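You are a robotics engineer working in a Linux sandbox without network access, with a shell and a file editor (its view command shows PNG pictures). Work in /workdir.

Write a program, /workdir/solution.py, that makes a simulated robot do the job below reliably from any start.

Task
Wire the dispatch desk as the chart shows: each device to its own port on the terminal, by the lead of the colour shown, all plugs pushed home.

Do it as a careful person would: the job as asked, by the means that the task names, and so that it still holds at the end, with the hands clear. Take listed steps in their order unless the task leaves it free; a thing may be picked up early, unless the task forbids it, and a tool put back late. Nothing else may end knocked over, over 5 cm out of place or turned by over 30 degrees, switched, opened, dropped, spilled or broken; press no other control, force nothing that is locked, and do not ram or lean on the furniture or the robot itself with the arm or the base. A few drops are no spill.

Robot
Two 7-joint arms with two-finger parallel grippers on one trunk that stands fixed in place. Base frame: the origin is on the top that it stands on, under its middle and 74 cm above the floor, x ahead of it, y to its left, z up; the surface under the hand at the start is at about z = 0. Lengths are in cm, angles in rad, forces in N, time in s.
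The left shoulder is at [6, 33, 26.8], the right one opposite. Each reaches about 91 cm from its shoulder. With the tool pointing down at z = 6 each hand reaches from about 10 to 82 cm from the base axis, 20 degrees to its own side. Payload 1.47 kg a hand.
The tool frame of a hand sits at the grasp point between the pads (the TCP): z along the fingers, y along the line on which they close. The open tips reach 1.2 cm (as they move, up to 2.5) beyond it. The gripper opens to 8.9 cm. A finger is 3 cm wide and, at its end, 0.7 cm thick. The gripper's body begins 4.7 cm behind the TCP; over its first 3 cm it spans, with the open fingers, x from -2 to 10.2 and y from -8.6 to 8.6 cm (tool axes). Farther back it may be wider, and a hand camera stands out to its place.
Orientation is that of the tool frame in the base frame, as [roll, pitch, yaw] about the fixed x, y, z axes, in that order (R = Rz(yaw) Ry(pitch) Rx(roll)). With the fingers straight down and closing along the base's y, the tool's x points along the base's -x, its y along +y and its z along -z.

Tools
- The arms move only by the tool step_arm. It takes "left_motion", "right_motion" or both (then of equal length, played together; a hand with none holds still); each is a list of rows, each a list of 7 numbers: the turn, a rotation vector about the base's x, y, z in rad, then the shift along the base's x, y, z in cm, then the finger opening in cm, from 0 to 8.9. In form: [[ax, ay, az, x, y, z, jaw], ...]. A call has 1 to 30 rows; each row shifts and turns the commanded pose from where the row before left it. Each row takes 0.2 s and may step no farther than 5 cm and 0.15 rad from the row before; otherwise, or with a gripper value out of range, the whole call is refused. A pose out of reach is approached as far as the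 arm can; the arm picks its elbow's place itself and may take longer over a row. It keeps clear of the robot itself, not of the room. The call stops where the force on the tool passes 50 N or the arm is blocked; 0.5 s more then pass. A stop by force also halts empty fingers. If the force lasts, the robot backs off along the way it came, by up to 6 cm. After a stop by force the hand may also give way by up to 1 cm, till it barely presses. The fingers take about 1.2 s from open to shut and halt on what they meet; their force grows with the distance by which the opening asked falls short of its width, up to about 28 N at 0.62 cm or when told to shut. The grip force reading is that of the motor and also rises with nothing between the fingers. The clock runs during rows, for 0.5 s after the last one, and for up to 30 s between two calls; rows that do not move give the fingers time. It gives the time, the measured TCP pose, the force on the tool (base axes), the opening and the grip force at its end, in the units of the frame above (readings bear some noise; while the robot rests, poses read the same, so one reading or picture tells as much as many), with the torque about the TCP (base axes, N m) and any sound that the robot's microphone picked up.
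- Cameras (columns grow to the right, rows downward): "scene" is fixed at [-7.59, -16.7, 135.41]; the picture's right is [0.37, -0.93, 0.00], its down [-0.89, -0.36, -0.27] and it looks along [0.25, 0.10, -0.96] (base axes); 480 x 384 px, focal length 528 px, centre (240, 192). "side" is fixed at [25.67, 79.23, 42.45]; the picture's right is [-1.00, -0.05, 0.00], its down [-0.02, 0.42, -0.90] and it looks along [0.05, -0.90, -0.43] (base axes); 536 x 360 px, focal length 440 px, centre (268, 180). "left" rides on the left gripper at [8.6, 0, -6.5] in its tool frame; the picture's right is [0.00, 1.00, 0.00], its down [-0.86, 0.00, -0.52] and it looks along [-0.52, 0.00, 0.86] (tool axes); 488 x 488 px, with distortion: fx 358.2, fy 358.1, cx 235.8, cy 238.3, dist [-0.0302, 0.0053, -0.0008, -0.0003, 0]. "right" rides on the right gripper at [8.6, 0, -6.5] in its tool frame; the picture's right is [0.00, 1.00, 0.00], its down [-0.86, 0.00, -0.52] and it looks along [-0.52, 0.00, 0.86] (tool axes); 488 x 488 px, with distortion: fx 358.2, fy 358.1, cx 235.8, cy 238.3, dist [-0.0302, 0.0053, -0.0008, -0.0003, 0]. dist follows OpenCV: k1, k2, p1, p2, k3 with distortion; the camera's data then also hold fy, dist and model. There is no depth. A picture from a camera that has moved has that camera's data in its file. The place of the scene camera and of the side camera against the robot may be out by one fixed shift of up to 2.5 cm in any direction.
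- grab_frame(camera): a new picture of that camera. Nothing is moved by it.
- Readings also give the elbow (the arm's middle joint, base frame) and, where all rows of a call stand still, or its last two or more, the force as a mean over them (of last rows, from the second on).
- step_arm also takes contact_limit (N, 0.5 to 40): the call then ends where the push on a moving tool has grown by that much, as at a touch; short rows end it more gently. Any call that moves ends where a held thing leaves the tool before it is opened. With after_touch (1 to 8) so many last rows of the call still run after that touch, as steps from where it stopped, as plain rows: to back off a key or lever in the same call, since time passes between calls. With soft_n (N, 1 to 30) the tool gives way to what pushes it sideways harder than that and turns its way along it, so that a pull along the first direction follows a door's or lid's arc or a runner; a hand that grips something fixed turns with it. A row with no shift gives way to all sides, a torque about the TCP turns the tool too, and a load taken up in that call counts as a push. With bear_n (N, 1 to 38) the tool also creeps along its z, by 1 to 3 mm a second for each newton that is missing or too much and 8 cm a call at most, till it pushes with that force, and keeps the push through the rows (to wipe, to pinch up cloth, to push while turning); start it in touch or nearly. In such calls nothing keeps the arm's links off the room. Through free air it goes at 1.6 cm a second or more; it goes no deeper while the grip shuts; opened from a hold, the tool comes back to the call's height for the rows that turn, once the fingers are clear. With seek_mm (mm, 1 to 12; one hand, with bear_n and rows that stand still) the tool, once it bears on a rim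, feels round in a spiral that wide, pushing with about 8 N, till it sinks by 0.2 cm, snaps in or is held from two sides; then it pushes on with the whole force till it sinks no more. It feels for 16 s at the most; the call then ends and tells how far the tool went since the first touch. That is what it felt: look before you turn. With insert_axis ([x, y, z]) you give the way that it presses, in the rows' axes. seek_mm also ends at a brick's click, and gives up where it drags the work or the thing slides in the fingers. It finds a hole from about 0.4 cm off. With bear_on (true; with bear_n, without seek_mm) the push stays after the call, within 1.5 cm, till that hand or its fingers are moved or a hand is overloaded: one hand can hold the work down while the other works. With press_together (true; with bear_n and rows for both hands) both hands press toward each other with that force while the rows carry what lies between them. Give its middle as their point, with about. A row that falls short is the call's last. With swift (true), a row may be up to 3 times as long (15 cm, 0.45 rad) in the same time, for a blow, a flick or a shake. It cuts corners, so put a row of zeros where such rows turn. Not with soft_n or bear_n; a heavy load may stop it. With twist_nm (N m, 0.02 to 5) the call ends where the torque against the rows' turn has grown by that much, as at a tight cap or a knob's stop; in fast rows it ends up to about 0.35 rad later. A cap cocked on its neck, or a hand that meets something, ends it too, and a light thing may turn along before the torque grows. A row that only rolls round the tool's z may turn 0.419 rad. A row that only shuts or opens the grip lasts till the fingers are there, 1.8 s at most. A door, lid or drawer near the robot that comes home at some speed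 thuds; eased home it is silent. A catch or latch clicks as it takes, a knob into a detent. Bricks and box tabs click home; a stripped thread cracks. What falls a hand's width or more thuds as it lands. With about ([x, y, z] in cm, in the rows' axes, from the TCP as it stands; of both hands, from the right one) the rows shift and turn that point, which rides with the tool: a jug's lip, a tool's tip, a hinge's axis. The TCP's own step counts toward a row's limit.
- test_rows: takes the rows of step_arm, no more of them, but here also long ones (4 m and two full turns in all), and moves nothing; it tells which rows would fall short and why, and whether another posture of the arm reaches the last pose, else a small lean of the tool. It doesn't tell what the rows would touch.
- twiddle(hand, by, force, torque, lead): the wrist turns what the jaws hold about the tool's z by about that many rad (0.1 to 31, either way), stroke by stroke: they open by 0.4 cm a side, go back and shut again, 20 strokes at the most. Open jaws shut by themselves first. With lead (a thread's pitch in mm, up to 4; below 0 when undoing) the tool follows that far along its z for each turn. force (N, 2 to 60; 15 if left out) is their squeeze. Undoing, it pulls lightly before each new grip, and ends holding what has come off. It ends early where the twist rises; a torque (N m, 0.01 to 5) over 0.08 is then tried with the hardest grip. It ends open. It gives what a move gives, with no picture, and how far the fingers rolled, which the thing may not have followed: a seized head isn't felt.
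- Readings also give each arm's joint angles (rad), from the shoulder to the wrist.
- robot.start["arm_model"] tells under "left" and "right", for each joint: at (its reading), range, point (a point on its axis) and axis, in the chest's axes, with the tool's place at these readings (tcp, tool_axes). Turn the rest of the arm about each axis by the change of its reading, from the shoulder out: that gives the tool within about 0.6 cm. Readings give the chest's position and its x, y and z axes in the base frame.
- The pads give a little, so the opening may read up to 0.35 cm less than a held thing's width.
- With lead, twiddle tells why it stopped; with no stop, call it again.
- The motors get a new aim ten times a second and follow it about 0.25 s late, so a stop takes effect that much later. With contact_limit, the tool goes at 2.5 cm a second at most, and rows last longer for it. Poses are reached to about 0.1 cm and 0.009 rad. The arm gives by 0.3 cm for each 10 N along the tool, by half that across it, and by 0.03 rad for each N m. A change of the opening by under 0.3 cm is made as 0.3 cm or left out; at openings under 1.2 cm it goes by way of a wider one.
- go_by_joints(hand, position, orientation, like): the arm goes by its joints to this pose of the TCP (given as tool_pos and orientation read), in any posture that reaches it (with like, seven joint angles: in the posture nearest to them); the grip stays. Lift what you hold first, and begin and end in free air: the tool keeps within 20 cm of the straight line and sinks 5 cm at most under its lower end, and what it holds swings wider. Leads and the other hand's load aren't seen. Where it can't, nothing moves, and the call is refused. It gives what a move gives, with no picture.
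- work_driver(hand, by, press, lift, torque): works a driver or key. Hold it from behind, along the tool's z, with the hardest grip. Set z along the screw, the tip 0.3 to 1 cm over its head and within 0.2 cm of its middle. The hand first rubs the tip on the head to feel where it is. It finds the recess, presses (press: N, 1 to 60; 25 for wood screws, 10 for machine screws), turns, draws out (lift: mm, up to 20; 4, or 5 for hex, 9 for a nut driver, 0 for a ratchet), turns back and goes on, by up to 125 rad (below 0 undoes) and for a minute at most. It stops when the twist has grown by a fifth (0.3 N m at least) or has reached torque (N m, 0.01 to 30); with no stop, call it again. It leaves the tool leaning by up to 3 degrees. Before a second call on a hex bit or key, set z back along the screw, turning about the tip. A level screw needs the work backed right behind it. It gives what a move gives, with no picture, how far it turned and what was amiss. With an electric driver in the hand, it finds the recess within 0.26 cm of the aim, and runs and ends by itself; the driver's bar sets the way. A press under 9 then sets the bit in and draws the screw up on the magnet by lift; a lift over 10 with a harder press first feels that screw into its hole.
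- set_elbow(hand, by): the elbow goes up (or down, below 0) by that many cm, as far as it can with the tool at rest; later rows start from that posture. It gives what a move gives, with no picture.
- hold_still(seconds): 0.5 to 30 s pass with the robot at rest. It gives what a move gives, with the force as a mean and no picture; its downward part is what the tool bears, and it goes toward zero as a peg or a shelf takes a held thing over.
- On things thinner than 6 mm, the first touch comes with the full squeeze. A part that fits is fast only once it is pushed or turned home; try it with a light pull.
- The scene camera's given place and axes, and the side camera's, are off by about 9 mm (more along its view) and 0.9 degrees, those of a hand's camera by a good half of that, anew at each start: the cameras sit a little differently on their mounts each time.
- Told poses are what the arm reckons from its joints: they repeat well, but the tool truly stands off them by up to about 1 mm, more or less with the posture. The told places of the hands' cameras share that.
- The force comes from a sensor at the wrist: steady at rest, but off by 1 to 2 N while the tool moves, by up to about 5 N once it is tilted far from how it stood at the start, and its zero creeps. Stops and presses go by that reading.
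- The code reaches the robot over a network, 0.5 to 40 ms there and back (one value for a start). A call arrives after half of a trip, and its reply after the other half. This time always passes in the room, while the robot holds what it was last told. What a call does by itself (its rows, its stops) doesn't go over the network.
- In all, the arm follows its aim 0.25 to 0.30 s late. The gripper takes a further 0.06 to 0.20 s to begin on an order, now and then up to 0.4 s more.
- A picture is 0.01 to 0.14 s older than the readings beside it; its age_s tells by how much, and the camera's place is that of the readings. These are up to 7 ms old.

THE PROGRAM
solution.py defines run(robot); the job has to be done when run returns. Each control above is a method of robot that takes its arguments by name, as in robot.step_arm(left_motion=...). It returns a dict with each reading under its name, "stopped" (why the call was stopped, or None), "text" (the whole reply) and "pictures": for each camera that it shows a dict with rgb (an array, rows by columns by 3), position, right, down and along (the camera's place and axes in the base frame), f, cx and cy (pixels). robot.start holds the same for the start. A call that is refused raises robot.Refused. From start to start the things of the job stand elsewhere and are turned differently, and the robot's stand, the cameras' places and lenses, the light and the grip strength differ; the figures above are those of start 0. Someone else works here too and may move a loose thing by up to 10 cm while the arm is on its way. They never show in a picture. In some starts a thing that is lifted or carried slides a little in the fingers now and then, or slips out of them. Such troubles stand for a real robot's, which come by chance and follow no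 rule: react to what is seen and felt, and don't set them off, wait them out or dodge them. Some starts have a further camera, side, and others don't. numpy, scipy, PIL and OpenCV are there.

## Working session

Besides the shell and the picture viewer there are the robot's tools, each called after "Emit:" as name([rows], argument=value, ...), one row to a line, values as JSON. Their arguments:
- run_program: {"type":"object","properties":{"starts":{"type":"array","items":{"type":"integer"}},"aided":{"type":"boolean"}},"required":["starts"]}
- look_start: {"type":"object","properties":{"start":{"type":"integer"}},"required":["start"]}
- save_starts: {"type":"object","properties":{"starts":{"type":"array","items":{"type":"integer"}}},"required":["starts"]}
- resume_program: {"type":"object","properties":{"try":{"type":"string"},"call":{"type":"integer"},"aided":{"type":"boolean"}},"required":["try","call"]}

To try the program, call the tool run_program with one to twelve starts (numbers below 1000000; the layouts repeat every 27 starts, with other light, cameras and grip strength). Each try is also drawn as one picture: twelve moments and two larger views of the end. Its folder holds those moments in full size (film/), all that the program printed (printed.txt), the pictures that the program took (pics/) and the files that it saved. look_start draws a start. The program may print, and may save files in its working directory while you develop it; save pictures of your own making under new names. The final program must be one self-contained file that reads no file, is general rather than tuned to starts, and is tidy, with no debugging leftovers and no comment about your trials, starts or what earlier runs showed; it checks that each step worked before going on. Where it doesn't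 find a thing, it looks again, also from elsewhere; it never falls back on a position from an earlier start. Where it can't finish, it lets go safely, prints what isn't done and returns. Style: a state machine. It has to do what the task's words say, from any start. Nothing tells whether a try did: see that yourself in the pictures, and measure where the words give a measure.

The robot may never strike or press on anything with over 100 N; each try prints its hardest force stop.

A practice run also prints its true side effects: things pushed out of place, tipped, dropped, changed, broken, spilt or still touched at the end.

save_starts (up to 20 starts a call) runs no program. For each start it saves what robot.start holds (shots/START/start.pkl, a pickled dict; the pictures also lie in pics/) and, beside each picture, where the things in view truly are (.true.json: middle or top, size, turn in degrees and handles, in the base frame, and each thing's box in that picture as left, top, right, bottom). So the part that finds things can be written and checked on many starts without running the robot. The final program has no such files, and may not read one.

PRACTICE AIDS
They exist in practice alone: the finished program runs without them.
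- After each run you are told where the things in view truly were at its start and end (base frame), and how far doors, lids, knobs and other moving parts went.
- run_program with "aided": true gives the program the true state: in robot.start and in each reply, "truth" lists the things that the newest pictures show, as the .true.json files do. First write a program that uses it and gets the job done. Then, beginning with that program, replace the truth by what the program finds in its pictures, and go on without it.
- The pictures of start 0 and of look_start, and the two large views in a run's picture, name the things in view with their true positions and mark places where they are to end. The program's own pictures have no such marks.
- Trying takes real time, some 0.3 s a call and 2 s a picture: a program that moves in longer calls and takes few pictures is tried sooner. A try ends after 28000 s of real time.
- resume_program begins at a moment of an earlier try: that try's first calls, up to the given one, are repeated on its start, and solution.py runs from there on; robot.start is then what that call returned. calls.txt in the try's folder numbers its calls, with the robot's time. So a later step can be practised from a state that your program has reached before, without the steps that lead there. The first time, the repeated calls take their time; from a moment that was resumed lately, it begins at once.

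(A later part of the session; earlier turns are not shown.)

```bash
cd /workdir && cat src/d_sockets.py
```

```text
# ------------------------------------------------------------------------------------ sockets

@dataclass(eq=False)
class Socket:
    place: np.ndarray
    kind: str
    colour: str = ""
    filled: bool = False
    snapped: bool = False
    presses: int = 0
    misses: int = 0          # how often its plug would not go in
    awry: bool = False       # whether its plug needs a quarter turn about its own axis


@dataclass
class Row:
    """The row of devices, known by its sockets from left to right."""
    sockets: list

    @property
    def face_x(self):
        return np.median([socket.place[0] for socket in self.sockets])

    @property
    def span(self):
        return self.sockets[-1].place[1] - 6.0, self.sockets[0].place[1] + 7.0

    @property
    def middle(self):
        return np.mean(self.span)

    def overhang(self, points):
        """How far points lie outside the part of the desk on which a lead is safe from the edges."""
        return np.max([self.span[0] - 7 - points[..., 1], points[..., 1] - self.span[1] - 10, 8 - points[..., 0]], 0)

    def of(self, colour):
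        return [socket for socket in self.sockets if socket.colour == colour]

    def meeting(self, socket):
        """Where the plug for a socket changes hands: within the cable's reach of its other socket."""
        middle = np.mean([other.place[1] for other in self.of(socket.colour)])
        return np.array([self.face_x - 7, np.clip(0.3 * socket.place[1] + 0.7 * middle, -25, 25), 12.0])


def opening_outline(grey, centre, reach):
    """The middle and the size, in pixels, of the dark opening round a point of a picture."""
    spots, band, size = np.arange(0, reach, 0.5), np.linspace(-0.14, 0.14, 7) * reach, np.zeros(2)
    for axis, (out, across) in enumerate((np.eye(2), np.eye(2)[::-1])):
        uv = centre + np.array([spots, -spots])[:, None, :, None] * out + band[:, None, None] * across
        slopes = ndimage.gaussian_filter1d(sample(grey, uv).mean(1), 2.5, order=1, mode="nearest")
        edges, _ = edge_offsets(slopes, spots)
        centre, size[axis] = centre + out * (edges[0] - edges[1]) / 2, edges.sum()
    return centre, size


def socket_sightings(view, face_x, middle_y, half_span):
    """Dark openings of a socket's size on the devices' fronts, as (point, kind, contrast)."""
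    cell = 0.04
    ys, zs = np.arange(middle_y - half_span, middle_y + half_span, cell), np.arange(1.0, 6.5, cell)
    grid = np.stack(np.broadcast_arrays(face_x, ys[None], zs[:, None]), -1)
    grey = view.warp(view.rgb.astype(np.float32).mean(2), grid)
    shade = np.log(grey + 15)
    scores = []
    for kind, (width, height) in SOCKET_SIZE.items():
        inner = 0.6 if kind == "round" else 0.8
        size = [int(inner * side / cell) // 2 * 2 + 1 for side in (width, height)]
        inside = cv2.blur(shade, size)
        spread = np.sqrt(np.maximum(cv2.blur(shade ** 2, size) - inside ** 2, 0))
        beside, above = cv2.blur(shade, (5, size[1])), cv2.blur(shade, (size[0], 5))
        across, up = int((width / 2 + 0.22) / cell), int((height / 2 + 0.22) / cell)
        around = np.min([np.roll(beside, across, 1), np.roll(beside, -across, 1),
                         np.roll(above, up, 0), np.roll(above, -up, 0)], 0)
        scores.append(around - inside - spread)
    usable = cv2.erode(view.warp(view.clear_of_fingers(), grid), np.ones((37, 49)), borderValue=0)
    best = np.max(scores, 0) * usable
    found = []
    for row, col in np.argwhere((best > 0.12) & (best == ndimage.maximum_filter(best, (25, 45)))):
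        centre, size = opening_outline(grey, np.array([col, row], float), 0.95 / cell)
        kind = min(SOCKET_SIZE, key=lambda name: np.linalg.norm(size * cell - SOCKET_SIZE[name]))
        point = np.array([face_x, ys[0] + centre[0] * cell, zs[0] + centre[1] * cell])
        found.append((point, kind, best[row, col]))
    return found


def locate_sockets(views):
    """The sockets that the views show, from left to right, by stereo along the row of devices."""
    face_x = np.mean([view.onto_plane(view.centre, 2, 3.0)[0] for view in views])
    for search in (7.0, 1.0):
        seen = [(view.place, point, kind, contrast) for view in views
                for point, kind, contrast in socket_sightings(view, face_x, view.place[1], 14.0)]
        if len(seen) < 2:
            return []
        eyes, points, kinds, contrasts = (np.array(column) for column in zip(*seen))

        def on_face(x):
            return eyes + (points - eyes) * ((x - eyes[:, :1]) / (points - eyes)[:, :1])

        def agreement(x):
            gaps = np.linalg.norm((on_face(x)[:, None] - on_face(x)[None]) * [0, 1, 0.5], axis=2)
            return np.sum(np.exp(-(gaps / 0.25) ** 2) * (kinds[:, None] == kinds[None]))

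        face_x = max(face_x + np.arange(-search, search, 0.02), key=agreement)
    points = on_face(face_x)
    level = max(points[:, 2], key=lambda z: contrasts @ (np.abs(points[:, 2] - z) < 0.25))
    unused = np.abs(points[:, 2] - level) < 0.5
    sockets = []
    for index in np.argsort(-contrasts):
        if unused[index]:
            same = unused & (np.abs(points[:, 1] - points[index, 1]) < 1.0)
            unused &= ~same
            kind = max(SOCKET_SIZE, key=lambda name: contrasts[same & (kinds == name)].sum())
            sockets.append((contrasts[same].sum(), Socket(np.median(points[same], 0), kind)))
    strongest = sorted(sockets, key=lambda entry: -entry[0])[:2 * len(COLOURS)]
    return sorted((socket for _, socket in strongest), key=lambda socket: -socket.place[1])


def split_row(sockets):
    """The terminal's evenly spaced ports and the devices' sockets, or None if the row isn't whole."""
    count = len(COLOURS)
    for first in range(len(sockets) - count + 1):
        ports = sockets[first:first + count]
        gaps = -np.diff([port.place[1] for port in ports])
        devices = sockets[:first] + sockets[first + count:]
        if np.all(np.abs(gaps - PORT_PITCH) < 0.5) and sorted(s.kind for s in ports) == sorted(s.kind for s in devices):
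            return ports, devices
    return None
```

```bash
cd /workdir && cat src/e_leads.py src/f_model.py
```

```text
# ------------------------------------------------------------------------------ colours, chart

HUES = {"red": (2, 20), "yellow": (47, 20), "green": (135, 38), "blue": (220, 30)}
TINTS = {"red": (1, -0.6, -0.4), "yellow": (0.4, 0.6, -1), "green": (-0.6, 1, -0.4),
         "blue": (-0.8, -0.2, 1), "white": (0.2, 0.3, 0.5)}


def balanced(view):
    """The picture with the colour cast of its mostly grey background taken out."""
    rgb = view.rgb.astype(np.float32)
    lit = rgb[::4, ::4][rgb[::4, ::4].min(2) > 55] if rgb.min(2).max() > 55 else rgb.reshape(-1, 3) + 1
    cast = np.median(lit / lit.mean(1, keepdims=True), 0)
    return rgb / cast


def colour_maps(view):
    """For each colour of lead, how much each pixel looks like it, from 0 to 1."""
    rgb = cv2.GaussianBlur(balanced(view), (0, 0), 0.6)
    hue = cv2.cvtColor(rgb, cv2.COLOR_RGB2HSV)[..., 0]
    saturation = (rgb.max(2) - rgb.min(2)) / (rgb.max(2) + 25)
    vivid = np.clip((saturation - 0.16) / 0.2, 0, 1)
    maps = {colour: vivid * (np.abs((hue - middle + 180) % 360 - 180) < width)
            for colour, (middle, width) in HUES.items()}
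    pale = rgb.min(2)
    desk = cv2.medianBlur(np.clip(rgb.mean(2), 0, 255).astype(np.uint8), 61).astype(np.float32)
    maps["white"] = np.clip((pale / (desk + 1) - 1.06) / 0.16, 0, 1) * (1 - vivid)
    return maps


def read_chart(view, face_x):
    """The chart's coloured lines, in the order of their devices and in the order of their ports."""
    rows, cols = np.mgrid[:view.rgb.shape[0], :view.rgb.shape[1]]
    spots = view.onto_plane(np.stack([cols, rows], -1), 0, face_x + 22)
    maps = colour_maps(view)
    on_chart = (view.clear_of_fingers(0.0) > 0) & (spots[..., 2] > 3)
    tops, feet = {}, {}
    for colour in HUES:
        labels, count = ndimage.label((maps[colour] > 0.6) & on_chart)
        sizes = np.bincount(labels.ravel(), minlength=count + 1)
        sizes[0] = 0
        line = spots[sizes[labels] >= max(40, 0.15 * sizes.max())]
        if len(line) == 0 or np.ptp(line[:, 2]) < 4:
            return None
        tops[colour] = np.median(line[line[:, 2] > line[:, 2].max() - 0.8], 0)
        feet[colour] = np.median(line[line[:, 2] < line[:, 2].min() + 0.8], 0)
    for ends in (tops, feet):
        if np.ptp([end[2] for end in ends.values()]) > 2.0:
            return None
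    return [sorted(HUES, key=lambda colour: -ends[colour][1]) for ends in (tops, feet)]


def assign_colours(ports, devices, chart):
    """Give each socket its lead's colour; the round ones take the chart's one white line."""
    for sockets, order in zip((devices, ports), chart):
        others = [socket for socket in sockets if socket.kind != "round"]
        if len(others) != len(order):
            return False
        for socket in sockets:
            socket.colour = "white"
        for socket, colour in zip(others, order):
            socket.colour = colour
    kinds = {port.colour: port.kind for port in ports}
    return all(device.kind == kinds[device.colour] for device in devices)


# -------------------------------------------------------------------------------------- plugs

@dataclass
class Plug:
    """The body of a plug; the columns of axes point along its nose, to its left and up."""
    centre: np.ndarray
    axes: np.ndarray
    quality: float = 0.0
    socket: Socket = None

    @property
    def heading(self):
        return np.arctan2(self.axes[1, 0], self.axes[0, 0])

    def changed(self, change):
        """The plug shifted and turned by a change given in its own axes."""
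        return Plug(self.centre + self.axes @ change[:3],
                    self.axes @ Rotation.from_rotvec(change[3:]).as_matrix())

    def seen_from(self, tool):
        """The plug in the frame of a tool that stands in a pose."""
        axes = tool_axes(*tool[3:])
        return Plug((self.centre - tool[:3]) @ axes, axes.T @ self.axes)


def seated_plug(socket):
    return Plug(socket.place - [BODY_HALF[0], 0, 0], np.eye(3), 1.0, socket)


def body_outline(plug, view):
    """Points on the outline of a plug's body in its own axes, and their normals in the picture."""
    eye = (view.place - plug.centre) @ plug.axes
    inner = BODY_HALF - BODY_ROUNDING
    points, normals = [], []
    for along in range(3):
        first, second = (along + 1) % 3, (along + 2) % 3
        for signs in ((1, 1), (1, -1), (-1, 1), (-1, -1)):
            corner, out = np.zeros(3), np.zeros(3)
            corner[[first, second]] = signs * inner[[first, second]]
            facing = signs * (eye - corner)[[first, second]]
            if facing[0] * facing[1] >= 0:
                continue
            out[[first, second]] = signs * np.abs(facing[::-1]) / np.linalg.norm(facing)
            shares = np.linspace(-0.9, 0.9, int(10 * inner[along]) + 2)
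            line = corner + BODY_ROUNDING * out + np.outer(shares * inner[along], np.eye(3)[along])
            if along == 1 and corner[0] < 0:
                line = line[np.abs(line[:, 1]) > 0.33]
            uv = view.project(plug.centre + line @ plug.axes.T)
            run = (uv[-1] - uv[0]) / max(np.linalg.norm(uv[-1] - uv[0]), 1e-6)
            normal = np.array([-run[1], run[0]])
            normal *= np.sign(normal @ (uv[0] - view.project(plug.centre)))
            points.append(line)
            normals.append(np.tile(normal, (len(line), 1)))
    return np.vstack(points), np.vstack(normals)


def fit_plug(views, colour, guess, spread):
    """Fit a plug's body to its outline in the views.

    spread says how far the guess may be out: along, across, up, roll, pitch, yaw.
    """
    spread = np.array(spread, float)
    tints = [cv2.GaussianBlur(balanced(view) @ np.float32(TINTS[colour]), (0, 0), 0.7) for view in views]
    masks = [view.clear_of_fingers(-0.03) for view in views]
    scales = [view.focal[0] / np.linalg.norm(view.place - guess.centre) for view in views]
    trials = np.random.default_rng(0).uniform(-2, 2, (2500, 6)) * spread
    turns = Rotation.from_rotvec(trials[:, 3:]).as_matrix()
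    score = np.zeros(len(trials))
    for view, tint, scale in zip(views, tints, scales):
        points, normals = (part[::2] for part in body_outline(guess, view))
        uv = view.project(guess.centre + (trials[:, None, :3] + points @ turns.transpose(0, 2, 1)) @ guess.axes.T)
        drop = sample(tint, uv - 0.22 * scale * normals, 0) - sample(tint, uv + 0.22 * scale * normals, 0)
        score += np.tanh(drop / 50).mean(1)
    change = trials[np.argmax(score / len(views) - 0.01 * np.sum((trials / spread) ** 2, 1))]
    for reach in (0.35, 0.25, 0.15):
        plug, seen = guess.changed(change), []
        for view, tint, mask, scale in zip(views, tints, masks, scales):
            points, normals = body_outline(plug, view)
            uv = view.project(plug.centre + points @ plug.axes.T)
            spots = np.arange(-1, 1.01, 0.5 / max(reach * scale, 2)) * max(reach * scale, 2)
            profile = sample(tint, uv[:, None] + spots[:, None] * normals[:, None])
            offsets, peaks = edge_offsets(-np.gradient(profile, axis=1), spots)
            shown = sample(mask, uv, 0) > 0
            seen.append((points, uv + offsets[:, None] * normals, normals, shown, shown & (peaks > 1.2)))

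        def misfit(params):
            body = guess.changed(params)
            gaps = np.concatenate([np.sum((view.project(body.centre + points @ body.axes.T) - found) * normals, 1)[good]
                                   / max(0.2 * reach * scale, 0.6)
                                   for view, scale, (points, found, normals, _, good) in zip(views, scales, seen)])
            return np.r_[np.sign(gaps) * np.sqrt(np.log1p(gaps ** 2)), params / spread]

        fit = least_squares(misfit, change, x_scale=spread, max_nfev=20)
        change = fit.x
    plug = guess.changed(change)
    plug.quality = np.sum(np.abs(fit.fun[:-6]) < 1.0) / max(sum(entry[3].sum() for entry in seen), 20)
    return plug


def fit_lying_plug(view, colour, guess):
    """Fit a plug on the desk, where it lies flat unless its cable holds it up on an edge."""
    flat = fit_plug([view], colour, guess, (0.35, 0.35, 0.1, 0.02, 0.06, 0.08))
    if flat.quality > 0.5:
        return flat
    rolled = [fit_plug([view], colour, guess.changed(np.array([0, 0, 0.25, roll, 0, 0])), (0.35, 0.35, 0.1, 0.15, 0.1, 0.12))
              for roll in (0.6, -0.6)]
    return max([flat, *(plug for plug in rolled if plug.quality > 0.55)], key=lambda plug: plug.quality)


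def fit_gripped_plug(view, colour, guess):
    """Fit a plug that sits between the fingers, where it can only slide and tilt.

    In the hand's shade a white plug is as grey as what lies behind it, so it is fitted to the
    three edges that run across it, whichever side of them is brighter.
    """
    if colour != "white":
        return fit_plug([view], colour, guess, (0.3, 0.02, 0.25, 0.01, 0.08, 0.02))
    shade = np.log(cv2.GaussianBlur(view.rgb.astype(np.float32), (0, 0), 0.7) + 10)
    coarse, fine = np.linspace(-3, 3, 19), np.linspace(-3, 3, 49)
    trials = np.stack(np.meshgrid(coarse, 0, fine, 0, coarse, 0), -1).reshape(-1, 6)
    changes = trials * [0.3, 0, 0.25, 0, 0.09, 0]
    turns = Rotation.from_rotvec(changes[:, 3:]).as_matrix()
    contrasts = []
    for along, up in ((1.39, 0.78), (-1.44, 0.74), (-1.43, -0.75)):
        edge = np.array([(along, sign * aside, up) for sign in (1, -1) for aside in (0.43, 0.5, 0.58, 0.65)])
        uv = view.project(guess.centre + (changes[:, None, :3] + edge @ turns.transpose(0, 2, 1)) @ guess.axes.T)
        step = np.linalg.norm([np.mean(sample(channel, uv + [0, 1.5]) - sample(channel, uv - [0, 1.5]), 1)
                               for channel in cv2.split(shade)], axis=0)
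        contrasts.append(step / (step + 0.08))
    best = np.argmax(np.sum(contrasts, 0) - 0.15 * np.log1p(trials ** 2 / 2).sum(1))
    plug = guess.changed(changes[best] - [0, 0, 0.08, 0, 0, 0])
    plug.quality = np.mean(contrasts, 0)[best]
    return plug


# -------------------------------------------------------------------------------------- leads

@dataclass(eq=False)
class Lead:
    """A lead as seen: the plugs for its left and right socket, the way between them, and what lies on it."""
    colour: str
    plugs: list
    path: np.ndarray
    under: set = field(default_factory=set)

    @property
    def loose_ends(self):
        return [end for end in (0, 1) if self.plugs[end].socket is None]

    @property
    def seated_ends(self):
        return [end for end in (0, 1) if self.plugs[end].socket is not None]

    @property
    def length(self):
        return np.linalg.norm(np.diff(self.path, axis=0), axis=1).sum()

    @cached_property
    def nodes(self):
        return resampled(self.path[:, :2], count=NODES)

    @cached_property
    def solid(self):
        """Points all along the cable and round the plugs' bodies."""
        rim = np.array([(along, aside, 0.6) for along in np.linspace(-1.3, 2.3, 7) for aside in (-0.6, 0.6)])
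        return np.vstack([self.path, *(plug.centre + rim @ plug.axes.T for plug in self.plugs)])


def cable_offset(view, colour, spot):
    """The sideways shift that brings a spot (x, y, heading) onto the cable, or None if none is near."""
    across = np.arange(-1.0, 1.01, 0.1)
    points = (np.r_[spot[:2], 0.3] + np.linspace(-1.2, 1.2, 9)[:, None, None] * unit(spot[2])
              + across[:, None] * unit(spot[2] + np.pi / 2))
    shown = sample(colour_maps(view)[colour], view.project(points))
    if np.mean(shown.max(1) > 0.4) < 0.7:
        return None
    return np.average(across, weights=shown.sum(0)) * unit(spot[2] + np.pi / 2)


class DeskMap:
    """The desk top from above, pieced together from views, as one map for each colour."""

    CELL = 0.1

    def __init__(self, views, row):
        self.views = views
        self.origin = np.array([-8.0, row.middle - 75.0])
        self.grid = np.stack(np.meshgrid(np.arange(580), np.arange(1500), indexing="ij"), -1) * self.CELL + self.origin
        self.maps = [colour_maps(view) for view in views]
        self.masks = [self.desk_mask(view, row) for view in views]
        self.cables, self.source = self.layer(CABLE_RADIUS)
        self.bodies, _ = self.layer(1.3)

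    @staticmethod
    def desk_mask(view, row):
        """Where the view shows the desk rather than the fingers, the devices or the robot's feet."""
        mask = view.clear_of_fingers()
        ring = np.array([unit(angle) for angle in np.linspace(0, 2 * np.pi, 16)])
        solids = [np.stack(np.meshgrid([row.face_x - 0.15, row.face_x + 25], row.span, [0, 12]), -1).reshape(-1, 3)]
        for foot, radius in FEET:
            solids.append(np.vstack([np.r_[foot, z] + (radius + 0.4) * ring for z in range(0, 33, 4)]))
        for corners in solids:
            corners = corners[(corners - view.place) @ view.axes[2] > 3]
            if len(corners) > 2:
                local = (corners - view.place) @ view.axes.T
                uv = local[:, :2] / local[:, 2:] * view.focal * 0.99 + view.centre
                cv2.fillConvexPoly(mask, cv2.convexHull(uv.astype(np.int32)), 0)
        return mask

    def layer(self, height):
        """The colour maps on a level plane, each spot taken from the view nearest to it."""
        layers = {colour: np.zeros(self.grid.shape[:2], np.float32) for colour in COLOURS}
        source, nearest = np.full(self.grid.shape[:2], -1), np.full(self.grid.shape[:2], np.inf)
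        for index, (view, maps, mask) in enumerate(zip(self.views, self.maps, self.masks)):
            strip = np.s_[:, slice(*np.searchsorted(self.grid[0, :, 1], view.place[1] + np.array([-32, 32])))]
            points = np.concatenate([self.grid[strip], np.full(self.grid[strip].shape[:2] + (1,), height)], 2)
            if points.size == 0:
                continue
            uv = view.project(points).astype(np.float32)
            distance = np.linalg.norm(points - view.place, axis=2)
            better = (cv2.remap(mask, uv, None, cv2.INTER_NEAREST) > 0) & (distance < nearest[strip])
            nearest[strip][better], source[strip][better] = distance[better], index
            for colour in COLOURS:
                layers[colour][strip][better] = cv2.remap(maps[colour], uv, None, cv2.INTER_LINEAR)[better]
        return layers, source

    def at(self, layer, points, order=1):
        return sample(layer, ((points[..., :2] - self.origin) / self.CELL)[..., ::-1], order)

    def loose_plugs(self, colour, seated):
        """Blobs of a plug's size and colour, the best first, fitted but not yet pointed."""
        layer = self.bodies[colour]
        blur = cv2.GaussianBlur(layer, (0, 0), 0.7 / self.CELL)
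        body = np.stack(np.meshgrid(np.linspace(-1.4, 1.4, 15), np.linspace(-0.7, 0.7, 8)), -1).reshape(-1, 2)
        shifts = np.stack(np.meshgrid(*[np.linspace(-0.8, 0.8, 9)] * 2), -1).reshape(-1, 2)
        headings = np.radians(np.arange(0, 180, 10))
        turned = np.array([body @ spin("z", heading)[:2, :2].T for heading in headings])
        beside = np.array([(body[:15] * [1, 0] + [0, side]) @ spin("z", heading)[:2, :2].T
                           for heading in headings for side in (1.5, -1.5)]).reshape(len(headings), -1, 2)
        blobs = []
        for spot in self.grid[(blur > 0.36) & (blur == cv2.dilate(blur, np.ones((25, 25))))]:
            centres = (spot + shifts)[:, None, None]
            score = self.at(layer, centres + turned).mean(2) - 0.5 * self.at(layer, centres + beside).mean(2)
            shift, turn = np.unravel_index(score.argmax(), score.shape)
            centre = np.r_[spot + shifts[shift], BODY_HALF[2]]
            if score.max() > 0.45 and all(np.linalg.norm((centre - plug.centre)[:2]) > 3.5 for plug in seated):
                blobs.append((score.max(), Plug(centre, spin("z", headings[turn]))))
        plugs = []
        for score, guess in sorted(blobs, key=lambda blob: -blob[0])[:4]:
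            plug = fit_plug(self.views_of(guess.centre), colour, guess, (0.2, 0.2, 0.12, 0.02, 0.06, 0.08))
            plug.quality = (plug.quality + score) / 2
            if plug.quality > 0.45 and all(np.linalg.norm(plug.centre - other.centre) > 1.4 for other in plugs):
                plugs.append(plug)
        return sorted(plugs, key=lambda plug: -plug.quality)

    def views_of(self, point):
        """The two nearest views that show a point."""
        def rank(view):
            return np.linalg.norm(view.place - point) + 100 * (sample(view.clear_of_fingers(0.4), view.project(point[None]), 0)[0] == 0)
        return sorted(self.views, key=rank)[:2]

    def heights(self, points, seated):
        """How high a cable runs at the points, given its seated plugs."""
        heights = np.full(points.shape[:-1], CABLE_RADIUS)
        for plug in seated:
            distance = np.linalg.norm(points - plug.centre[:2] + [BOOT_END, 0], axis=-1)
            heights = np.maximum(heights, plug.centre[2] * np.exp(-(distance / SAG_LENGTH) ** 2))
        return heights

    def shown(self, colour, points):
        """How much points in space look like a colour, each in the view that is nearest to it."""
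        sources, values = self.at(self.source, points, 0), np.zeros(len(points))
        for index, view in enumerate(self.views):
            values[sources == index] = sample(self.maps[index][colour], view.project(points[sources == index]))
        return values

    def trace(self, colour, seated, start, end=None):
        """The cable's way from start to end or as far as it shows, and the share of it that shows."""
        own = cv2.resize(self.cables[colour], None, fx=0.5, fy=0.5, interpolation=cv2.INTER_AREA)
        grid = self.grid[::2, ::2] + self.CELL / 2
        heights = self.heights(grid, seated)
        aloft = heights > CABLE_RADIUS
        own[aloft] = self.shown(colour, np.c_[grid[aloft], heights[aloft]])
        hidden = np.max([*self.cables.values(), self.source < 0], 0)[::2, ::2]
        cost = 1 / (0.03 + 0.12 * hidden + own)
        index = np.arange(cost.size).reshape(cost.shape)
        links = [(index[:-1], index[1:], 1.0), (index[:, :-1], index[:, 1:], 1.0),
                 (index[:-1, :-1], index[1:, 1:], 1.414), (index[:-1, 1:], index[1:, :-1], 1.414)]
        heads, tails = (np.concatenate([link[side].ravel() for link in links]) for side in (0, 1))
        lengths = np.concatenate([np.full(link[0].size, link[2]) for link in links])
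        graph = sparse.csr_matrix((lengths * (cost.flat[heads] + cost.flat[tails]), (heads, tails)), (cost.size,) * 2)

        def cell(point):
            return np.ravel_multi_index(((point[:2] - self.origin) / (2 * self.CELL)).astype(int), cost.shape, "clip")

        first = cell(start)
        costs, before = dijkstra(graph, False, first, return_predecessors=True)
        before[first] = first
        steps, ancestor = (index.ravel() != first) * 1, before
        for _ in range(10):
            steps, ancestor = steps + steps[ancestor], ancestor[ancestor]
        nodes = [np.argmax(steps * (own.ravel() > 0.5) * (costs < 6 * steps)) if end is None else cell(end)]
        while nodes[-1] != first:
            nodes.append(before[nodes[-1]])
        path = ndimage.gaussian_filter1d(grid.reshape(-1, 2)[nodes[::-1]], 2.5, axis=0, mode="nearest")
        return resampled(path, 0.2), np.mean(own.flat[nodes] > 0.3)

    def find_lead(self, colour, sockets):
        """The lead that belongs in the two sockets, or None. A plug that is hidden is guessed, with quality 0."""
        seated = [seated_plug(socket) for socket in sockets if socket.filled]
        plugs = seated + (self.loose_plugs(colour, seated) if len(seated) < 2 else [])
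        ends = [plug.centre - BOOT_END * plug.axes[:, 0] * (plug.socket is not None) for plug in plugs]
        for other in [*range(1, len(plugs)), None] if plugs else []:
            path, shown = self.trace(colour, seated, ends[0], None if other is None else ends[other])
            if shown > 0.6 and len(path) > 80:
                break
        else:
            return None
        if other is None:
            heading = np.arctan2(*(path[-1] - path[-12])[::-1])
            plugs = [plugs[0], Plug(np.r_[path[-1], BODY_HALF[2]], spin("z", heading))]
        else:
            plugs = [plugs[0], plugs[other]]
        path = np.c_[path, self.heights(path, seated)]
        if plugs[0].socket is sockets[1] or (not seated and plugs[0].centre[1] < plugs[1].centre[1]):
            plugs, path = plugs[::-1], path[::-1]
        under = {other for other in COLOURS if other != colour and np.any(
            (self.shown(colour, path) < 0.3) & (self.shown(other, path) > 0.6))}
        for plug, way in zip(plugs, (path, path[::-1])):
            if not plug.socket:
                way[:, 2] = np.maximum(way[:, 2], plug.centre[2] * np.exp(-(0.2 * np.arange(len(way)) / 7) ** 2))
                if (way[18] - plug.centre)[:2] @ plug.axes[:2, 0] > 0:
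                    plug.axes = plug.axes * [-1, -1, 1]
        first, last = (10 if plug.socket else 20 for plug in plugs)
        boots = [plug.centre - BOOT_END * plug.axes[:, 0] for plug in plugs]
        path = np.vstack([plugs[0].centre, boots[0], path[first:-last], boots[1], plugs[1].centre])
        return Lead(colour, plugs, resampled(path, 0.25), under)


def resampled(path, spacing=None, count=None):
    """A path with evenly spaced points: about spacing apart, or so many."""
    run = np.r_[0, np.cumsum(np.linalg.norm(np.diff(path, axis=0), axis=1))]
    marks = np.linspace(0, run[-1], count or max(2, int(round(run[-1] / spacing)) + 1))
    return np.stack([np.interp(marks, run, column) for column in path.T], 1)


# ------------------------------------------------------------------- models of lead and hand

STIFFNESS = 2000.0       # a cable's bending stiffness, and ...
PLUG_DRAG = 30.0         # ... a plug's friction and ...
PIN_DRAG = 150.0         # ... the friction under a seated lead, all against the friction of 1 cm of cable
DEVICE_HEIGHT = 14.0
GRIP_JAW = 2.6
GRIP_LEAN = np.radians(12)
GRIP_BACK = 0.6          # the pads' middle stands this far behind the middle of the plug's body
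FRONT_GRIP = dict(lean=0.0, back=-2.15)                      # takes only the front of the body, and so leaves ...
REAR_GRIP = dict(lean=GRIP_LEAN, back=1.35, floor=0.0)       # ... room for the other hand
LIFT = 5.0               # clears the seated plugs
WRIST_HEIGHT = 27.0      # above the finger tips

# Corners of the hand at GRIP_JAW: forward, sideways and up from the middle of the finger tips.
HAND_CORNERS = np.array([(ahead, sign * aside, above) for sign in (1, -1) for aheads, aside, above in (
    ((-1.6, 1.6), 2.0, 0.0), ((-0.8, 0.8), 2.75, 0.8), ((-1.7, 1.7), 3.4, 3.8), ((-2.0, 2.0), 6.3, 6.8),
    ((-3.7, 3.7), 3.0, 9.5), ((-2.0, 2.0), 6.3, 9.5), ((5.8,), 2.0, 11.5), ((-11.0,), 2.0, 9.5),
    ((-11.0, 5.8), 4.0, 15.0), ((-5.0, 5.0), 5.0, 22.0), ((-5.0, 5.0), 5.0, 30.0)) for ahead in aheads])


def refined(lines, times):
    """Polylines (along the last axis but one) with each stretch cut into so many parts."""
    count = lines.shape[-2]
    marks = np.linspace(0, count - 1, (count - 1) * times + 1)
    weights = np.maximum(0, 1 - np.abs(marks[:, None] - np.arange(count)))
    return weights @ lines


def directions(nodes):
    steps = np.diff(nodes, axis=-2)
    return np.unwrap(np.arctan2(steps[..., 1], steps[..., 0]))


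def dragged(nodes, held, tracks, seated, pins):
    """The shapes that a lead takes while one of its nodes is led along each of the tracks.

    The lead is a stiff rod that slides on the desk. tracks holds x, y and the turn since the
    start for each step; seated lists the nodes that sit in a socket; pins is a tree of the
    points at which other leads press it down.
    """
    count = len(nodes) - 1
    length = np.linalg.norm(np.diff(nodes, axis=0), axis=1).mean()
    start = directions(nodes)
    index = np.arange(count + 1)
    lever = length * ((index[:count] < index[:, None]) * 1.0 - (index[:count] < held))
    bending = np.diff(np.eye(count), axis=0)
    bending = STIFFNESS / length * bending.T @ bending
    friction = np.r_[PLUG_DRAG, np.full(count - 1, length), PLUG_DRAG]
    clamp, turning = np.zeros(count), np.zeros(count)
    for node in (held, *seated):
        friction *= 0.1 + 0.9 * ramp(np.abs(index - node) * length, 6.0, 14.0)
        clamp[min(node, count - 1)] = 20 * STIFFNESS
    turning[min(held, count - 1)] = 1
    anchored = np.isin(index, seated)
    angles = np.tile(start, (len(tracks), 1))
    shapes = [np.tile(nodes, (len(tracks), 1, 1))]
    for step in tracks.transpose(1, 0, 2)[1:]:
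        rest = np.where(anchored[:, None], nodes, shapes[-1])
        drag = friction + PIN_DRAG * ramp(pins.query(rest, distance_upper_bound=length)[0], length, 0.0)
        for _ in range(5):
            slip = step[:, None, :2] + lever @ flat_unit(angles) - rest
            weights = np.where(anchored, 60.0, drag / (np.linalg.norm(slip, axis=2) + 0.15))
            pull = lever.T @ (weights[..., None] * slip)
            slope = (np.sum(pull * flat_unit(angles + np.pi / 2), 2) + angles @ bending
                     + clamp * (angles - start - turning * step[:, 2:]))
            curve = (lever.T * weights[:, None]) @ lever * np.cos(angles[:, None] - angles[..., None])
            curve += bending + np.eye(count) * (clamp + np.linalg.norm(pull, axis=2))[:, None]
            angles = angles - np.linalg.solve(curve, slope[..., None])[..., 0]
        shapes.append(step[:, None, :2] + lever @ flat_unit(angles))
    return np.stack(shapes, 1)


def grip_poses(spots, lean=0.0, roll=0.0, floor=0.1, back=0.0):
    """Tool poses for gripping at spots (x, y, heading), with the lowest corner of a finger at floor."""
    height = floor + FINGER_HALF_WIDTH * np.sin(lean) + (GRIP_JAW / 2 + 0.7) * abs(np.sin(roll))
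    offset = [-back, 0, height] - tip_reach(2 * BODY_HALF[1]) * tool_axes(0.0, lean, roll)[:, 2]
    heading = spots[..., 2]
    places = spots[..., :2] + offset[0] * flat_unit(heading) + offset[1] * flat_unit(heading + np.pi / 2)
    return np.stack(np.broadcast_arrays(places[..., 0], places[..., 1], offset[2], heading, lean, roll), -1)


def held_lean(held):
    """The lean at which a tool holds a plug level; held is the plug in the tool's frame."""
    return np.arctan2(held.axes[2, 0], -held.axes[0, 0])


def holding_pose(held, centre, heading=0.0, roll=0.0):
    """The tool pose that holds a plug level, with its middle at a point."""
    angles = heading, held_lean(held), roll
    return pose(centre - tool_axes(*angles) @ held.centre, *angles)


def hand_points(poses, corners):
    turns = Rotation.from_euler("ZXY", poses.reshape(-1, 6)[:, [3, 5, 4]] * [1, 1, -1]).as_matrix()
    points = (corners - [0, 0, tip_reach(GRIP_JAW)]) @ turns.transpose(0, 2, 1)
    return poses[..., None, :3] + points.reshape(poses.shape[:-1] + (-1, 3))


def hand_room(poses, row):
    """How far the hand stays from the devices and from the robot's feet."""
    x, y, z = np.moveaxis(hand_points(poses, HAND_CORNERS), -1, 0)
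    rooms = [np.max([row.face_x - x, z - DEVICE_HEIGHT, row.span[0] - y, y - row.span[1]], 0)]
    rooms += [np.hypot(x - foot[0], y - foot[1]) - radius - 1.0 for foot, radius in FEET]
    return np.min(rooms, (0, -1))


def arm_strain(hand, paths):
    """0 for paths that an arm follows with ease, 1 and more for those that take it to the end of its range.

    A hand that is turned inward swings its elbow out, and after that it doesn't reach far across.
    """
    wrist = hand_points(paths, np.array([[0.0, 0.0, WRIST_HEIGHT]]))[..., 0, :2] - BASE[hand]
    reach = np.linalg.norm(wrist, axis=-1)
    corners = hand_points(paths, HAND_CORNERS)[..., :2]
    spare = np.min([np.linalg.norm(corners - part[OTHER[hand]], axis=-1) for part in (BASE, SHOULDER)], (0, -1))
    twist = np.degrees(SIDE[hand] * (paths[..., 3] - np.arctan2(wrist[..., 1], wrist[..., 0])))
    swung = np.maximum.accumulate(ramp(twist, -8, -20), -1)
    return np.max(2 * ramp(reach, 20.5, 17.0) + 2 * ramp(reach, 67, 73) + 2 * ramp(spare, 8.5, 6.5)
                  + 0.3 * ramp(twist, 0, -45) + 2 * ramp(twist, -45, -70) + 2 * ramp(twist, 260, 350)
                  + 1.3 * swung * ramp(-SIDE[hand] * paths[..., 1], 6, 14), -1)
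```

```bash
cd /workdir && cat src/g_plan.py
```

```text
# ----------------------------------------------------------------------------------- planning

SHIFT_COST = 0.7
IDLE_SHIFT = 2.2         # added to the cost of a shift that gains next to nothing
AIM_GAP = 4.0            # from the plug's body to the device, where the aim is taken
SWEEP = 0.5              # the cost of dragging a cable across another lead's loose plug
HOOK = 1.0               # the cost of drawing a plug through under a seated cable that hangs low
LINK = 2.0               # the cost of carrying a lead over a loose one that lies on it, which links the two
BURIAL = 4.0             # the cost of a seated lead that lies on a loose one close to the devices

# Shifts that are weighed, as x, y and turn: short ones all round, and long pulls toward a plug's own side.
SHIFTS = np.array([[*(far * flat_unit(way)), turn] for far, turn in ((5, 0), (10, -0.5), (10, 0.5), (17, 0))
                   for way in np.radians(np.arange(0, 360, 30))])
PULLS = np.array([[x, y, 0.0] for x in (-12, -6, 0, 6, 12) for y in (22, 30, 38)])
DOUBTS = np.array([[0, 0, 0], [-1, 0, -0.25], [-1, 0, 0.25]])    # how a plug may lie off its expected spot


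@dataclass
class Move:
    """One grip and carry: into a socket, or to a better place on the desk."""
    cost: float
    hindrance: float         # how much other leads are in the fingers' way
    hand: str
    lead: Lead
    plug: Plug               # None for a grip on the cable
    spot: np.ndarray         # x, y and the hand's heading at the grip
    style: dict              # the arguments of grip_poses
    way: np.ndarray          # the spots through which the grip is carried
    lift: float
    shape: np.ndarray        # how the lead is expected to lie afterwards
    socket: Socket = None    # the socket to plug into

    @property
    def grip(self):
        return grip_poses(self.spot, **self.style)

    @property
    def carry(self):
        return [moved(step, z=self.lift) for step in grip_poses(np.vstack([self.spot, self.way[1:]]), **self.style)]

    @property
    def ending(self):
        return moved(self.carry[-1], x=AIM_GAP, z=-LIFT / 2) if self.socket else moved(self.carry[-1], z=-self.lift)

    def grips_like(self, other):
        return self.hand == other.hand and np.abs(self.grip[3:] - other.grip[3:]).max() < 0.15


@dataclass
class Setback:
    """A move that has been tried, and how much it speaks against the same grip or the same carry."""
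    move: Move
    weight: float
    at_grip: bool

    def against(self, move):
        tried = self.move
        if move.lead.colour != tried.lead.colour:
            return 0.0
        weary = 0.0
        if move.socket is None and tried.socket is None:
            weary = 0.16 + 0.8 * ramp(np.linalg.norm(move.shape - tried.lead.nodes, axis=1).mean(), 5.0, 2.0)
        if np.linalg.norm(move.spot[:2] - tried.spot[:2]) > 2.5:
            return weary
        if self.at_grip:
            return weary + self.weight * (2.0 if move.grips_like(tried) else 1.2)
        if move.socket is not tried.socket:
            return weary
        same_way = np.linalg.norm((move.way - tried.way)[:, :2], axis=1).max() < 4.0
        return weary + self.weight * (1.0 + 0.5 * same_way + 0.5 * move.grips_like(tried))


class Planner:
    """Weighs the next moves. Costs count roughly the further moves that they are likely to cause."""

    def __init__(self, row, leads, setbacks):
        self.row = row
        self.setbacks = setbacks
        self.leads = leads
        self.trees = {lead.colour: cKDTree(lead.path[:, :2]) for lead in leads}

    def moves(self):
        """All the moves worth trying, the best first."""
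        moves = []
        for lead in self.leads:
            for end in lead.loose_ends:
                if lead.plugs[end].quality:
                    moves += self.priced(lead, self.insertions(lead, end))
        waiting = min(moves, key=lambda move: move.cost).lead if moves else None
        for lead in self.leads:
            for move in self.priced(lead, self.shifts(lead, waiting)) if lead.loose_ends else []:
                move.cost += IDLE_SHIFT * (move.cost > -0.15)
                moves.append(move)
        return sorted(moves, key=lambda move: move.cost)

    def priced(self, lead, moves):
        """The moves, with their costs counted from the lead's present trouble; a doubtful move's gain counts less."""
        present = self.trouble(lead, lead.nodes[None], lead.loose_ends)[0]
        for move in moves:
            change = move.cost - present
            doubt = move.hindrance + sum(setback.against(move) for setback in self.setbacks)
            move.cost = doubt + max(change, change * np.exp(-doubt / 2))
            yield move

    def others(self, lead):
        return [other for other in self.leads if other is not lead]

    def covers(self, lead):
        """The seated leads that lie on a lead."""
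        return [other for other in self.others(lead) if other.colour in lead.under and other.seated_ends]

    def distance(self, other, points):
        return self.trees[other.colour].query(points, distance_upper_bound=8.0)[0]

    def nearest(self, other, points):
        """How far another lead is from the points, and how high it runs there if it is within a finger's sweep."""
        gaps, index = self.trees[other.colour].query(points, distance_upper_bound=3.5)
        return gaps, np.r_[other.path[:, 2], 0][index]

    def plug_spots(self, lead, shapes, end):
        """Where the plug at one end of the shapes lies; its heading counts the turn that it needs."""
        angles = directions(shapes)
        chord = shapes[..., -1, :] - shapes[..., 0, :]
        bearing = np.arctan2(chord[..., 0], -chord[..., 1]) - np.pi / 2
        excess = angles.mean(-1) - bearing
        for seated in lead.seated_ends:
            excess = angles[..., -1] if seated else angles[..., 0] + np.pi
        angles = angles - 2 * np.pi * np.round(excess / (2 * np.pi))[..., None]
        heading = angles[..., -1] if end else angles[..., 0] + np.pi
        return np.concatenate([shapes[..., -end, :], heading[..., None]], -1)

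    def clutter(self, lead, spots, back, doubt):
        """How much other leads hinder the fingers at the spots: those that lie flat, and those that stand higher."""
        flat, high = np.zeros(len(spots)), np.zeros(len(spots))
        for other in self.others(lead):
            points = other.solid
            offsets = points[:, :2] - spots[:, None, :2]
            along = np.abs(np.sum(offsets * flat_unit(spots[:, None, 2]), 2) + back)
            aside = np.abs(np.sum(offsets * flat_unit(spots[:, None, 2] + np.pi / 2), 2))
            raised = points[:, 2] > 0.55
            gap = np.maximum(along - FINGER_HALF_WIDTH, aside - np.where(points[:, 2] > 1.2, 2.6, 2.0))
            near = ramp(gap, 0.45 + doubt, 0.15 - 0.5 * doubt)
            on_top = (other.colour in lead.under) & (aside < 0.6)
            flat = np.maximum(flat, near.max(1))
            high = np.maximum(high, (near * (raised | on_top)).max(1))
        return flat, high

    def grip_for(self, socket):
        return FRONT_GRIP if socket.awry else dict(lean=GRIP_LEAN, back=GRIP_BACK)

    def errand_strain(self, hand, paths, socket):
        """The strain of following the paths and plugging in; a plug that is awry is plugged in by the other hand."""
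        seat = grip_poses(socket.place[None] * [1, 1, 0], GRIP_LEAN, back=3.0)
        if socket.awry:
            return np.maximum(arm_strain(hand, paths), arm_strain(OTHER[hand], seat))
        return arm_strain(hand, np.concatenate([paths, np.broadcast_to(seat, paths[..., :1, :].shape)], -2))

    def plug_trouble(self, lead, shapes, end):
        """How hard it would be to take the plug at one end of the shapes straight to its socket."""
        spots, socket = self.plug_spots(lead, shapes, end), self.row.of(lead.colour)[end]
        astray = 0.2 * np.maximum(self.row.overhang(spots) + 5, 0)
        style = self.grip_for(socket)
        poses = grip_poses(spots + DOUBTS[:, None], **style)
        strain = np.min([self.errand_strain(hand, poses[..., None, :], socket) for hand in HANDS], 0)
        awkward = np.interp(strain, (0, 1, 1.9, 4), (0, 0.7, 2.3, 2.6)).mean(0)
        flat, high = self.clutter(lead, spots, style["back"], 1.5)
        room = hand_room(poses[0], self.row)
        parts = np.array([awkward, 1.5 * ramp(room, 2.5, -0.5), 0.2 * flat + 1.2 * high])
        return 0.7 * parts.max(0) + 0.3 * parts.sum(0) + astray + 0.2 * np.maximum(-room, 0)

    def pull(self, lead, shapes, end):
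        """How far a plug has to go toward its own side; below 0 it would be pushed against its cable."""
        return (1 - 2 * end) * (self.row.of(lead.colour)[end].place[1] - shapes[..., -end, 1])

    def depth(self, points):
        """1 for points close to the devices, where seated cables hang in the air, 0 for those well out."""
        return ramp(points[..., 0], self.row.face_x - 18, self.row.face_x - 9)

    def in_the_way(self, points, lead):
        """How deep the points lie in the place that a lead will take once both its plugs are in."""
        left, right = (socket.place[1] for socket in self.row.of(lead.colour))
        return np.max(self.depth(points) * (points[..., 1] < left + 2) * (points[..., 1] > right - 2), -1, initial=0.0)

    def trouble(self, lead, shapes, loose):
        """What a lead that lies in the shapes with these ends loose would still cost, itself and the others."""
        points = refined(shapes, 5)
        depth = self.depth(points)
        cost = ramp(points[:, 8:-8, 0].max(1), self.row.face_x - 5, self.row.face_x)
        troubles = {end: self.plug_trouble(lead, shapes, end) for end in loose}
        if len(loose) == 1:
            cost += 0.5 + troubles[loose[0]] + 0.4 * depth[:, -loose[0]]
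        elif loose:
            pulls = [self.pull(lead, shapes, end) for end in loose]
            cost += np.min([troubles[end] + troubles[1 - end] * (0.2 + 0.8 * ramp(pulls[end], 12.0, 0.0))
                            + 2.5 * ramp(pulls[end], -8.0, -24.0) for end in loose], 0)
            cost += 1.2 * depth.mean(1) + 0.4 * depth.max(1)
        for other in self.others(lead):
            crossings = ramp(self.distance(other, points), 1.5, 0.4)
            beneath = other.colour in lead.under
            seated = bool(other.seated_ends) if beneath else len(loose) < 2
            cover = np.max(crossings * (0.55 + BURIAL * depth if seated else 0.25), 1)
            if loose if beneath else other.loose_ends:
                doomed = self.in_the_way(other.path[other.path[:, 2] < 0.9], lead) * (seated and not beneath)
                cost += np.maximum(cover, BURIAL * doomed)
            for end in other.loose_ends:
                offsets = points - other.plugs[end].centre[:2]
                weight = (1.0 if other.seated_ends else 0.5) * (2 - len(loose) / 2)
                cost += 0.8 * weight * ramp(np.linalg.norm(offsets, axis=2).min(1), 4.0, 1.5)
                if not loose:
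                    swept = np.unwrap(np.arctan2(offsets[..., 1], offsets[..., 0]))
                    cost += 0.4 * weight * (np.abs(swept[:, -1] - swept[:, 0]) > np.pi)
        return cost

    def relief(self, lead, shapes, waiting):
        """What a shift gains by making way for the lead that waits, and by moving plugs that could not be taken."""
        gain = np.zeros(len(shapes))
        if waiting and waiting is not lead and not lead.seated_ends:
            before, after = (self.in_the_way(refined(nodes, 3), waiting) for nodes in (lead.nodes, shapes))
            gain += BURIAL * (before - after)
        for end in lead.loose_ends:
            place = lead.plugs[end].centre[:2]
            failed = sum(setback.weight for setback in self.setbacks if setback.move.lead.colour == lead.colour
                         and np.linalg.norm(setback.move.spot[:2] - place) < 2.5)
            failed += 2.0 * (not lead.plugs[end].quality)
            gain += min(failed, 2.5) * ramp(np.linalg.norm(shapes[:, -end] - place, axis=1), 2.0, 8.0)
        return gain

    def risk(self, lead, held, films, lifts):
        """What may go wrong while a lead is lifted and dragged through the shapes of each film."""
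        overhang = np.maximum(self.row.overhang(films).max(2), 0)
        cost = 2 * (overhang.max(1) - overhang[:, 0])
        carried, points = refined(films[:, :, held], 4), refined(films, 3)
        aloft = np.abs(np.linspace(0, 1, points.shape[2]) - held / (NODES - 1)) * lead.length < 1.6 * lifts[:, None]
        tails = [end for end in lead.loose_ends if end * (NODES - 1) != held]
        for other in self.others(lead):
            if other.colour in lead.under:
                covered = lead.path[self.distance(other, lead.path[:, :2]) < 0.5, :2]
                nearest = np.linalg.norm(covered - films[0, 0, held], axis=1).min(initial=20.0)
                cost += 0.2 + ramp(lifts, 1.5, LIFT) * ramp(nearest, 14.0, 6.0) * (1.0 if other.loose_ends else 0.5)
                cost += (LINK if other.loose_ends else 1.2) * (self.distance(other, carried).min(1) < 0.6)
            for end in other.loose_ends:
                gaps = np.linalg.norm(points - other.plugs[end].centre[:2], axis=3)
                swept = ramp(np.where(aloft[:, None], 9.0, gaps).min(2), 2.2, 1.2)
                cost += SWEEP * (swept.max(1) - swept[:, 0])
            for end in tails:
                gaps, heights = self.nearest(other, refined(films[:, :, -end], 3))
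                if other in self.covers(lead):
                    snag = 0.3 + HOOK * ramp(heights, 2.2, 1.2)
                else:
                    snag = 0.12 + 0.4 * ramp(heights, 0.4, 2.0)
                cost += np.max(ramp(gaps, 2.0, 1.0) * snag, 1)
        for end in tails:
            trail = films[:, :, -end]
            cost += ramp(trail[..., 0].max(1) - np.maximum(trail[:, 0, 0], self.row.face_x - 4), 0.0, 4.0)
            for foot, radius in FEET:
                cost += 0.5 * ramp(np.linalg.norm(trail[:, 1:] - foot, axis=2).min(1), radius + 2, radius - 1)
        return cost

    def tautness(self, lead, held, tracks):
        """How much tighter than is good the cable between a seated plug and the grip would be drawn."""
        worst = np.zeros(len(tracks))
        for end in lead.seated_ends:
            boot = lead.plugs[end].centre[:2] - [BOOT_END, 0]
            length = abs(held / (NODES - 1) - end) * lead.length - 2 * BOOT_END
            away = directions(lead.nodes)[min(held, NODES - 2)] + np.pi * (1 - end)
            slack = length - np.linalg.norm(tracks[..., :2] + BOOT_END * flat_unit(away + tracks[..., 2]) - boot, axis=2)
            worst = np.minimum(slack[:, 0], 3.0) - slack.min(1)
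        return np.maximum(worst, 0)

    def outcomes(self, lead, held, ways, loose):
        """Cost, lift and final shape of a lead for each way of the held node."""
        tracks = refined(ways - [0, 0, ways[0, 0, 2]], 10)
        pins = [other.path[other.path[:, 2] < 0.7, :2] for other in self.covers(lead)]
        films = dragged(lead.nodes, held, tracks, [end * (NODES - 1) for end in lead.seated_ends],
                        cKDTree(np.vstack([np.empty((0, 2)), *pins])))
        low = loose == lead.loose_ends and (lead.under or 0 < held < NODES - 1)
        lifts = np.full(len(ways), 2.0 if low else LIFT)
        for other in self.others(lead):
            lifts = np.maximum(lifts, self.nearest(other, tracks[..., :2])[1].max(1) + 1.4)
        travel = np.linalg.norm(np.diff(ways[..., :2], axis=1), axis=2).sum(1)
        costs = (self.trouble(lead, films[:, -1], loose) + self.risk(lead, held, films, lifts)
                 + self.tautness(lead, held, tracks) + 0.003 * travel)
        return costs, lifts, films[:, -1]

    def offers(self, lead, plug, ways, style, hindrance, costs, lifts, shapes, socket=None):
        """The best few of the ways for each hand that can take the grip."""
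        room = hand_room(grip_poses(ways[0, 0], **style), self.row)
        if room < 0.15:
            return
        carries = grip_poses(refined(ways, 5), **style) + lifts[:, None, None] * np.eye(6)[2]
        costs = costs + ramp(room, 0.6, 0.15) + 3 * ramp(hand_room(carries[:, 1:], self.row).min(1), 0.6, -0.4)
        if socket is None:
            costs = costs + 3 * ramp(hand_room(grip_poses(ways[:, -1], **style), self.row), 1.0, 0.0)
        for hand in HANDS:
            strain = self.errand_strain(hand, carries, socket) if socket else arm_strain(hand, carries)
            for best in np.argsort(costs + strain)[:3]:
                if strain[best] < 1.8:
                    yield Move(costs[best] + strain[best], hindrance, hand, lead, plug, ways[best, 0], style,
                               ways[best], lifts[best], shapes[best], socket)

    def insertions(self, lead, end):
        plug, socket, side = lead.plugs[end], self.row.of(lead.colour)[end], 1 - 2 * end
        heading = self.plug_spots(lead, lead.nodes, end)[2]
        start = np.r_[plug.centre[:2], heading + wrap(plug.heading - heading)]
        seat = seated_plug(socket).centre * [1, 1, 0]
        goal = self.row.meeting(socket) * [1, 1, 0] if socket.awry else seat - [AIM_GAP, 0, 0]
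        ways = [np.linspace(start, goal, 4)]
        for depth in (9, 13, 17, 21, 25):
            for beyond in (-10, 0, 8, 16):
                turn = np.array([self.row.face_x - depth, goal[1] + side * beyond, 0.6 * start[2]])
                lane = np.array([turn[0], start[1] + np.clip((turn[1] - start[1]) / 3, -10, 10), start[2]])
                ways.append([start, lane, turn, goal])
        ways = np.array(ways)
        home = np.concatenate([ways, np.tile(seat, (len(ways), 1, 1))], 1)
        costs, *rest = self.outcomes(lead, end * (NODES - 1), home, [e for e in lead.loose_ends if e != end])
        if not lead.seated_ends:
            costs += 4 * ramp(self.pull(lead, lead.nodes, end), -8.0, -24.0) - 0.6
        style = self.grip_for(socket)
        flat, high = (part[0] for part in self.clutter(lead, start[None], style["back"], 0.0))
        style = dict(style, floor=max(plug.centre[2] - BODY_HALF[2], 0.45 if flat > 0.2 else 0.1))
        return self.offers(lead, plug, ways, style, 0.15 * flat + 2 * high, costs - 0.5, *rest, socket)

    def shifts(self, lead, waiting):
        nodes = lead.nodes
        for held in (0, 2, 3, 4, 5, 6, 7, 8, 9, 10, 12):
            end = {0: 0, NODES - 1: 1}.get(held)
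            plug = None if end is None else lead.plugs[end]
            if any(abs(held - end * (NODES - 1)) < 5 for end in lead.seated_ends) or (plug and not plug.quality):
                continue
            if plug:
                start, steps = np.r_[plug.centre[:2], plug.heading], np.vstack([SHIFTS, PULLS * (1 - 2 * end)])
            else:
                start, steps = np.r_[nodes[held], directions(nodes)[held - 1:held + 1].mean()], SHIFTS
            ways = np.stack([np.tile(start, (len(steps), 1)), start + steps], 1)
            costs, lifts, shapes = self.outcomes(lead, held, ways, lead.loose_ends)
            flat, high = (part[0] for part in self.clutter(lead, start[None], 0.0, 0.0))
            hindrance = 2 * high + (0.15 if plug else 2.0) * flat
            costs += SHIFT_COST + 0.25 * (plug is None) - self.relief(lead, shapes, waiting)
            for end in lead.loose_ends:
                inward = (nodes[held] - nodes[-end]) / max(np.linalg.norm(nodes[held] - nodes[-end]), 1.0)
                costs += 0.05 * np.maximum(-steps[:, :2] @ inward, 0)
            for heading in wrap(start[2]) + np.pi * np.array([-1, 0, 1]):
                for roll in np.radians((0, -16, 16, -22, 22, -28, 28) if plug else (0,)):
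                    floor = 0.08 if not plug else 0.45 if flat > 0.2 and not roll else 0.1
                    yield from self.offers(lead, plug, ways + [0, 0, heading - start[2]], dict(roll=roll, floor=floor),
                                           hindrance, costs + 1.5 * roll ** 2, lifts, shapes)
```

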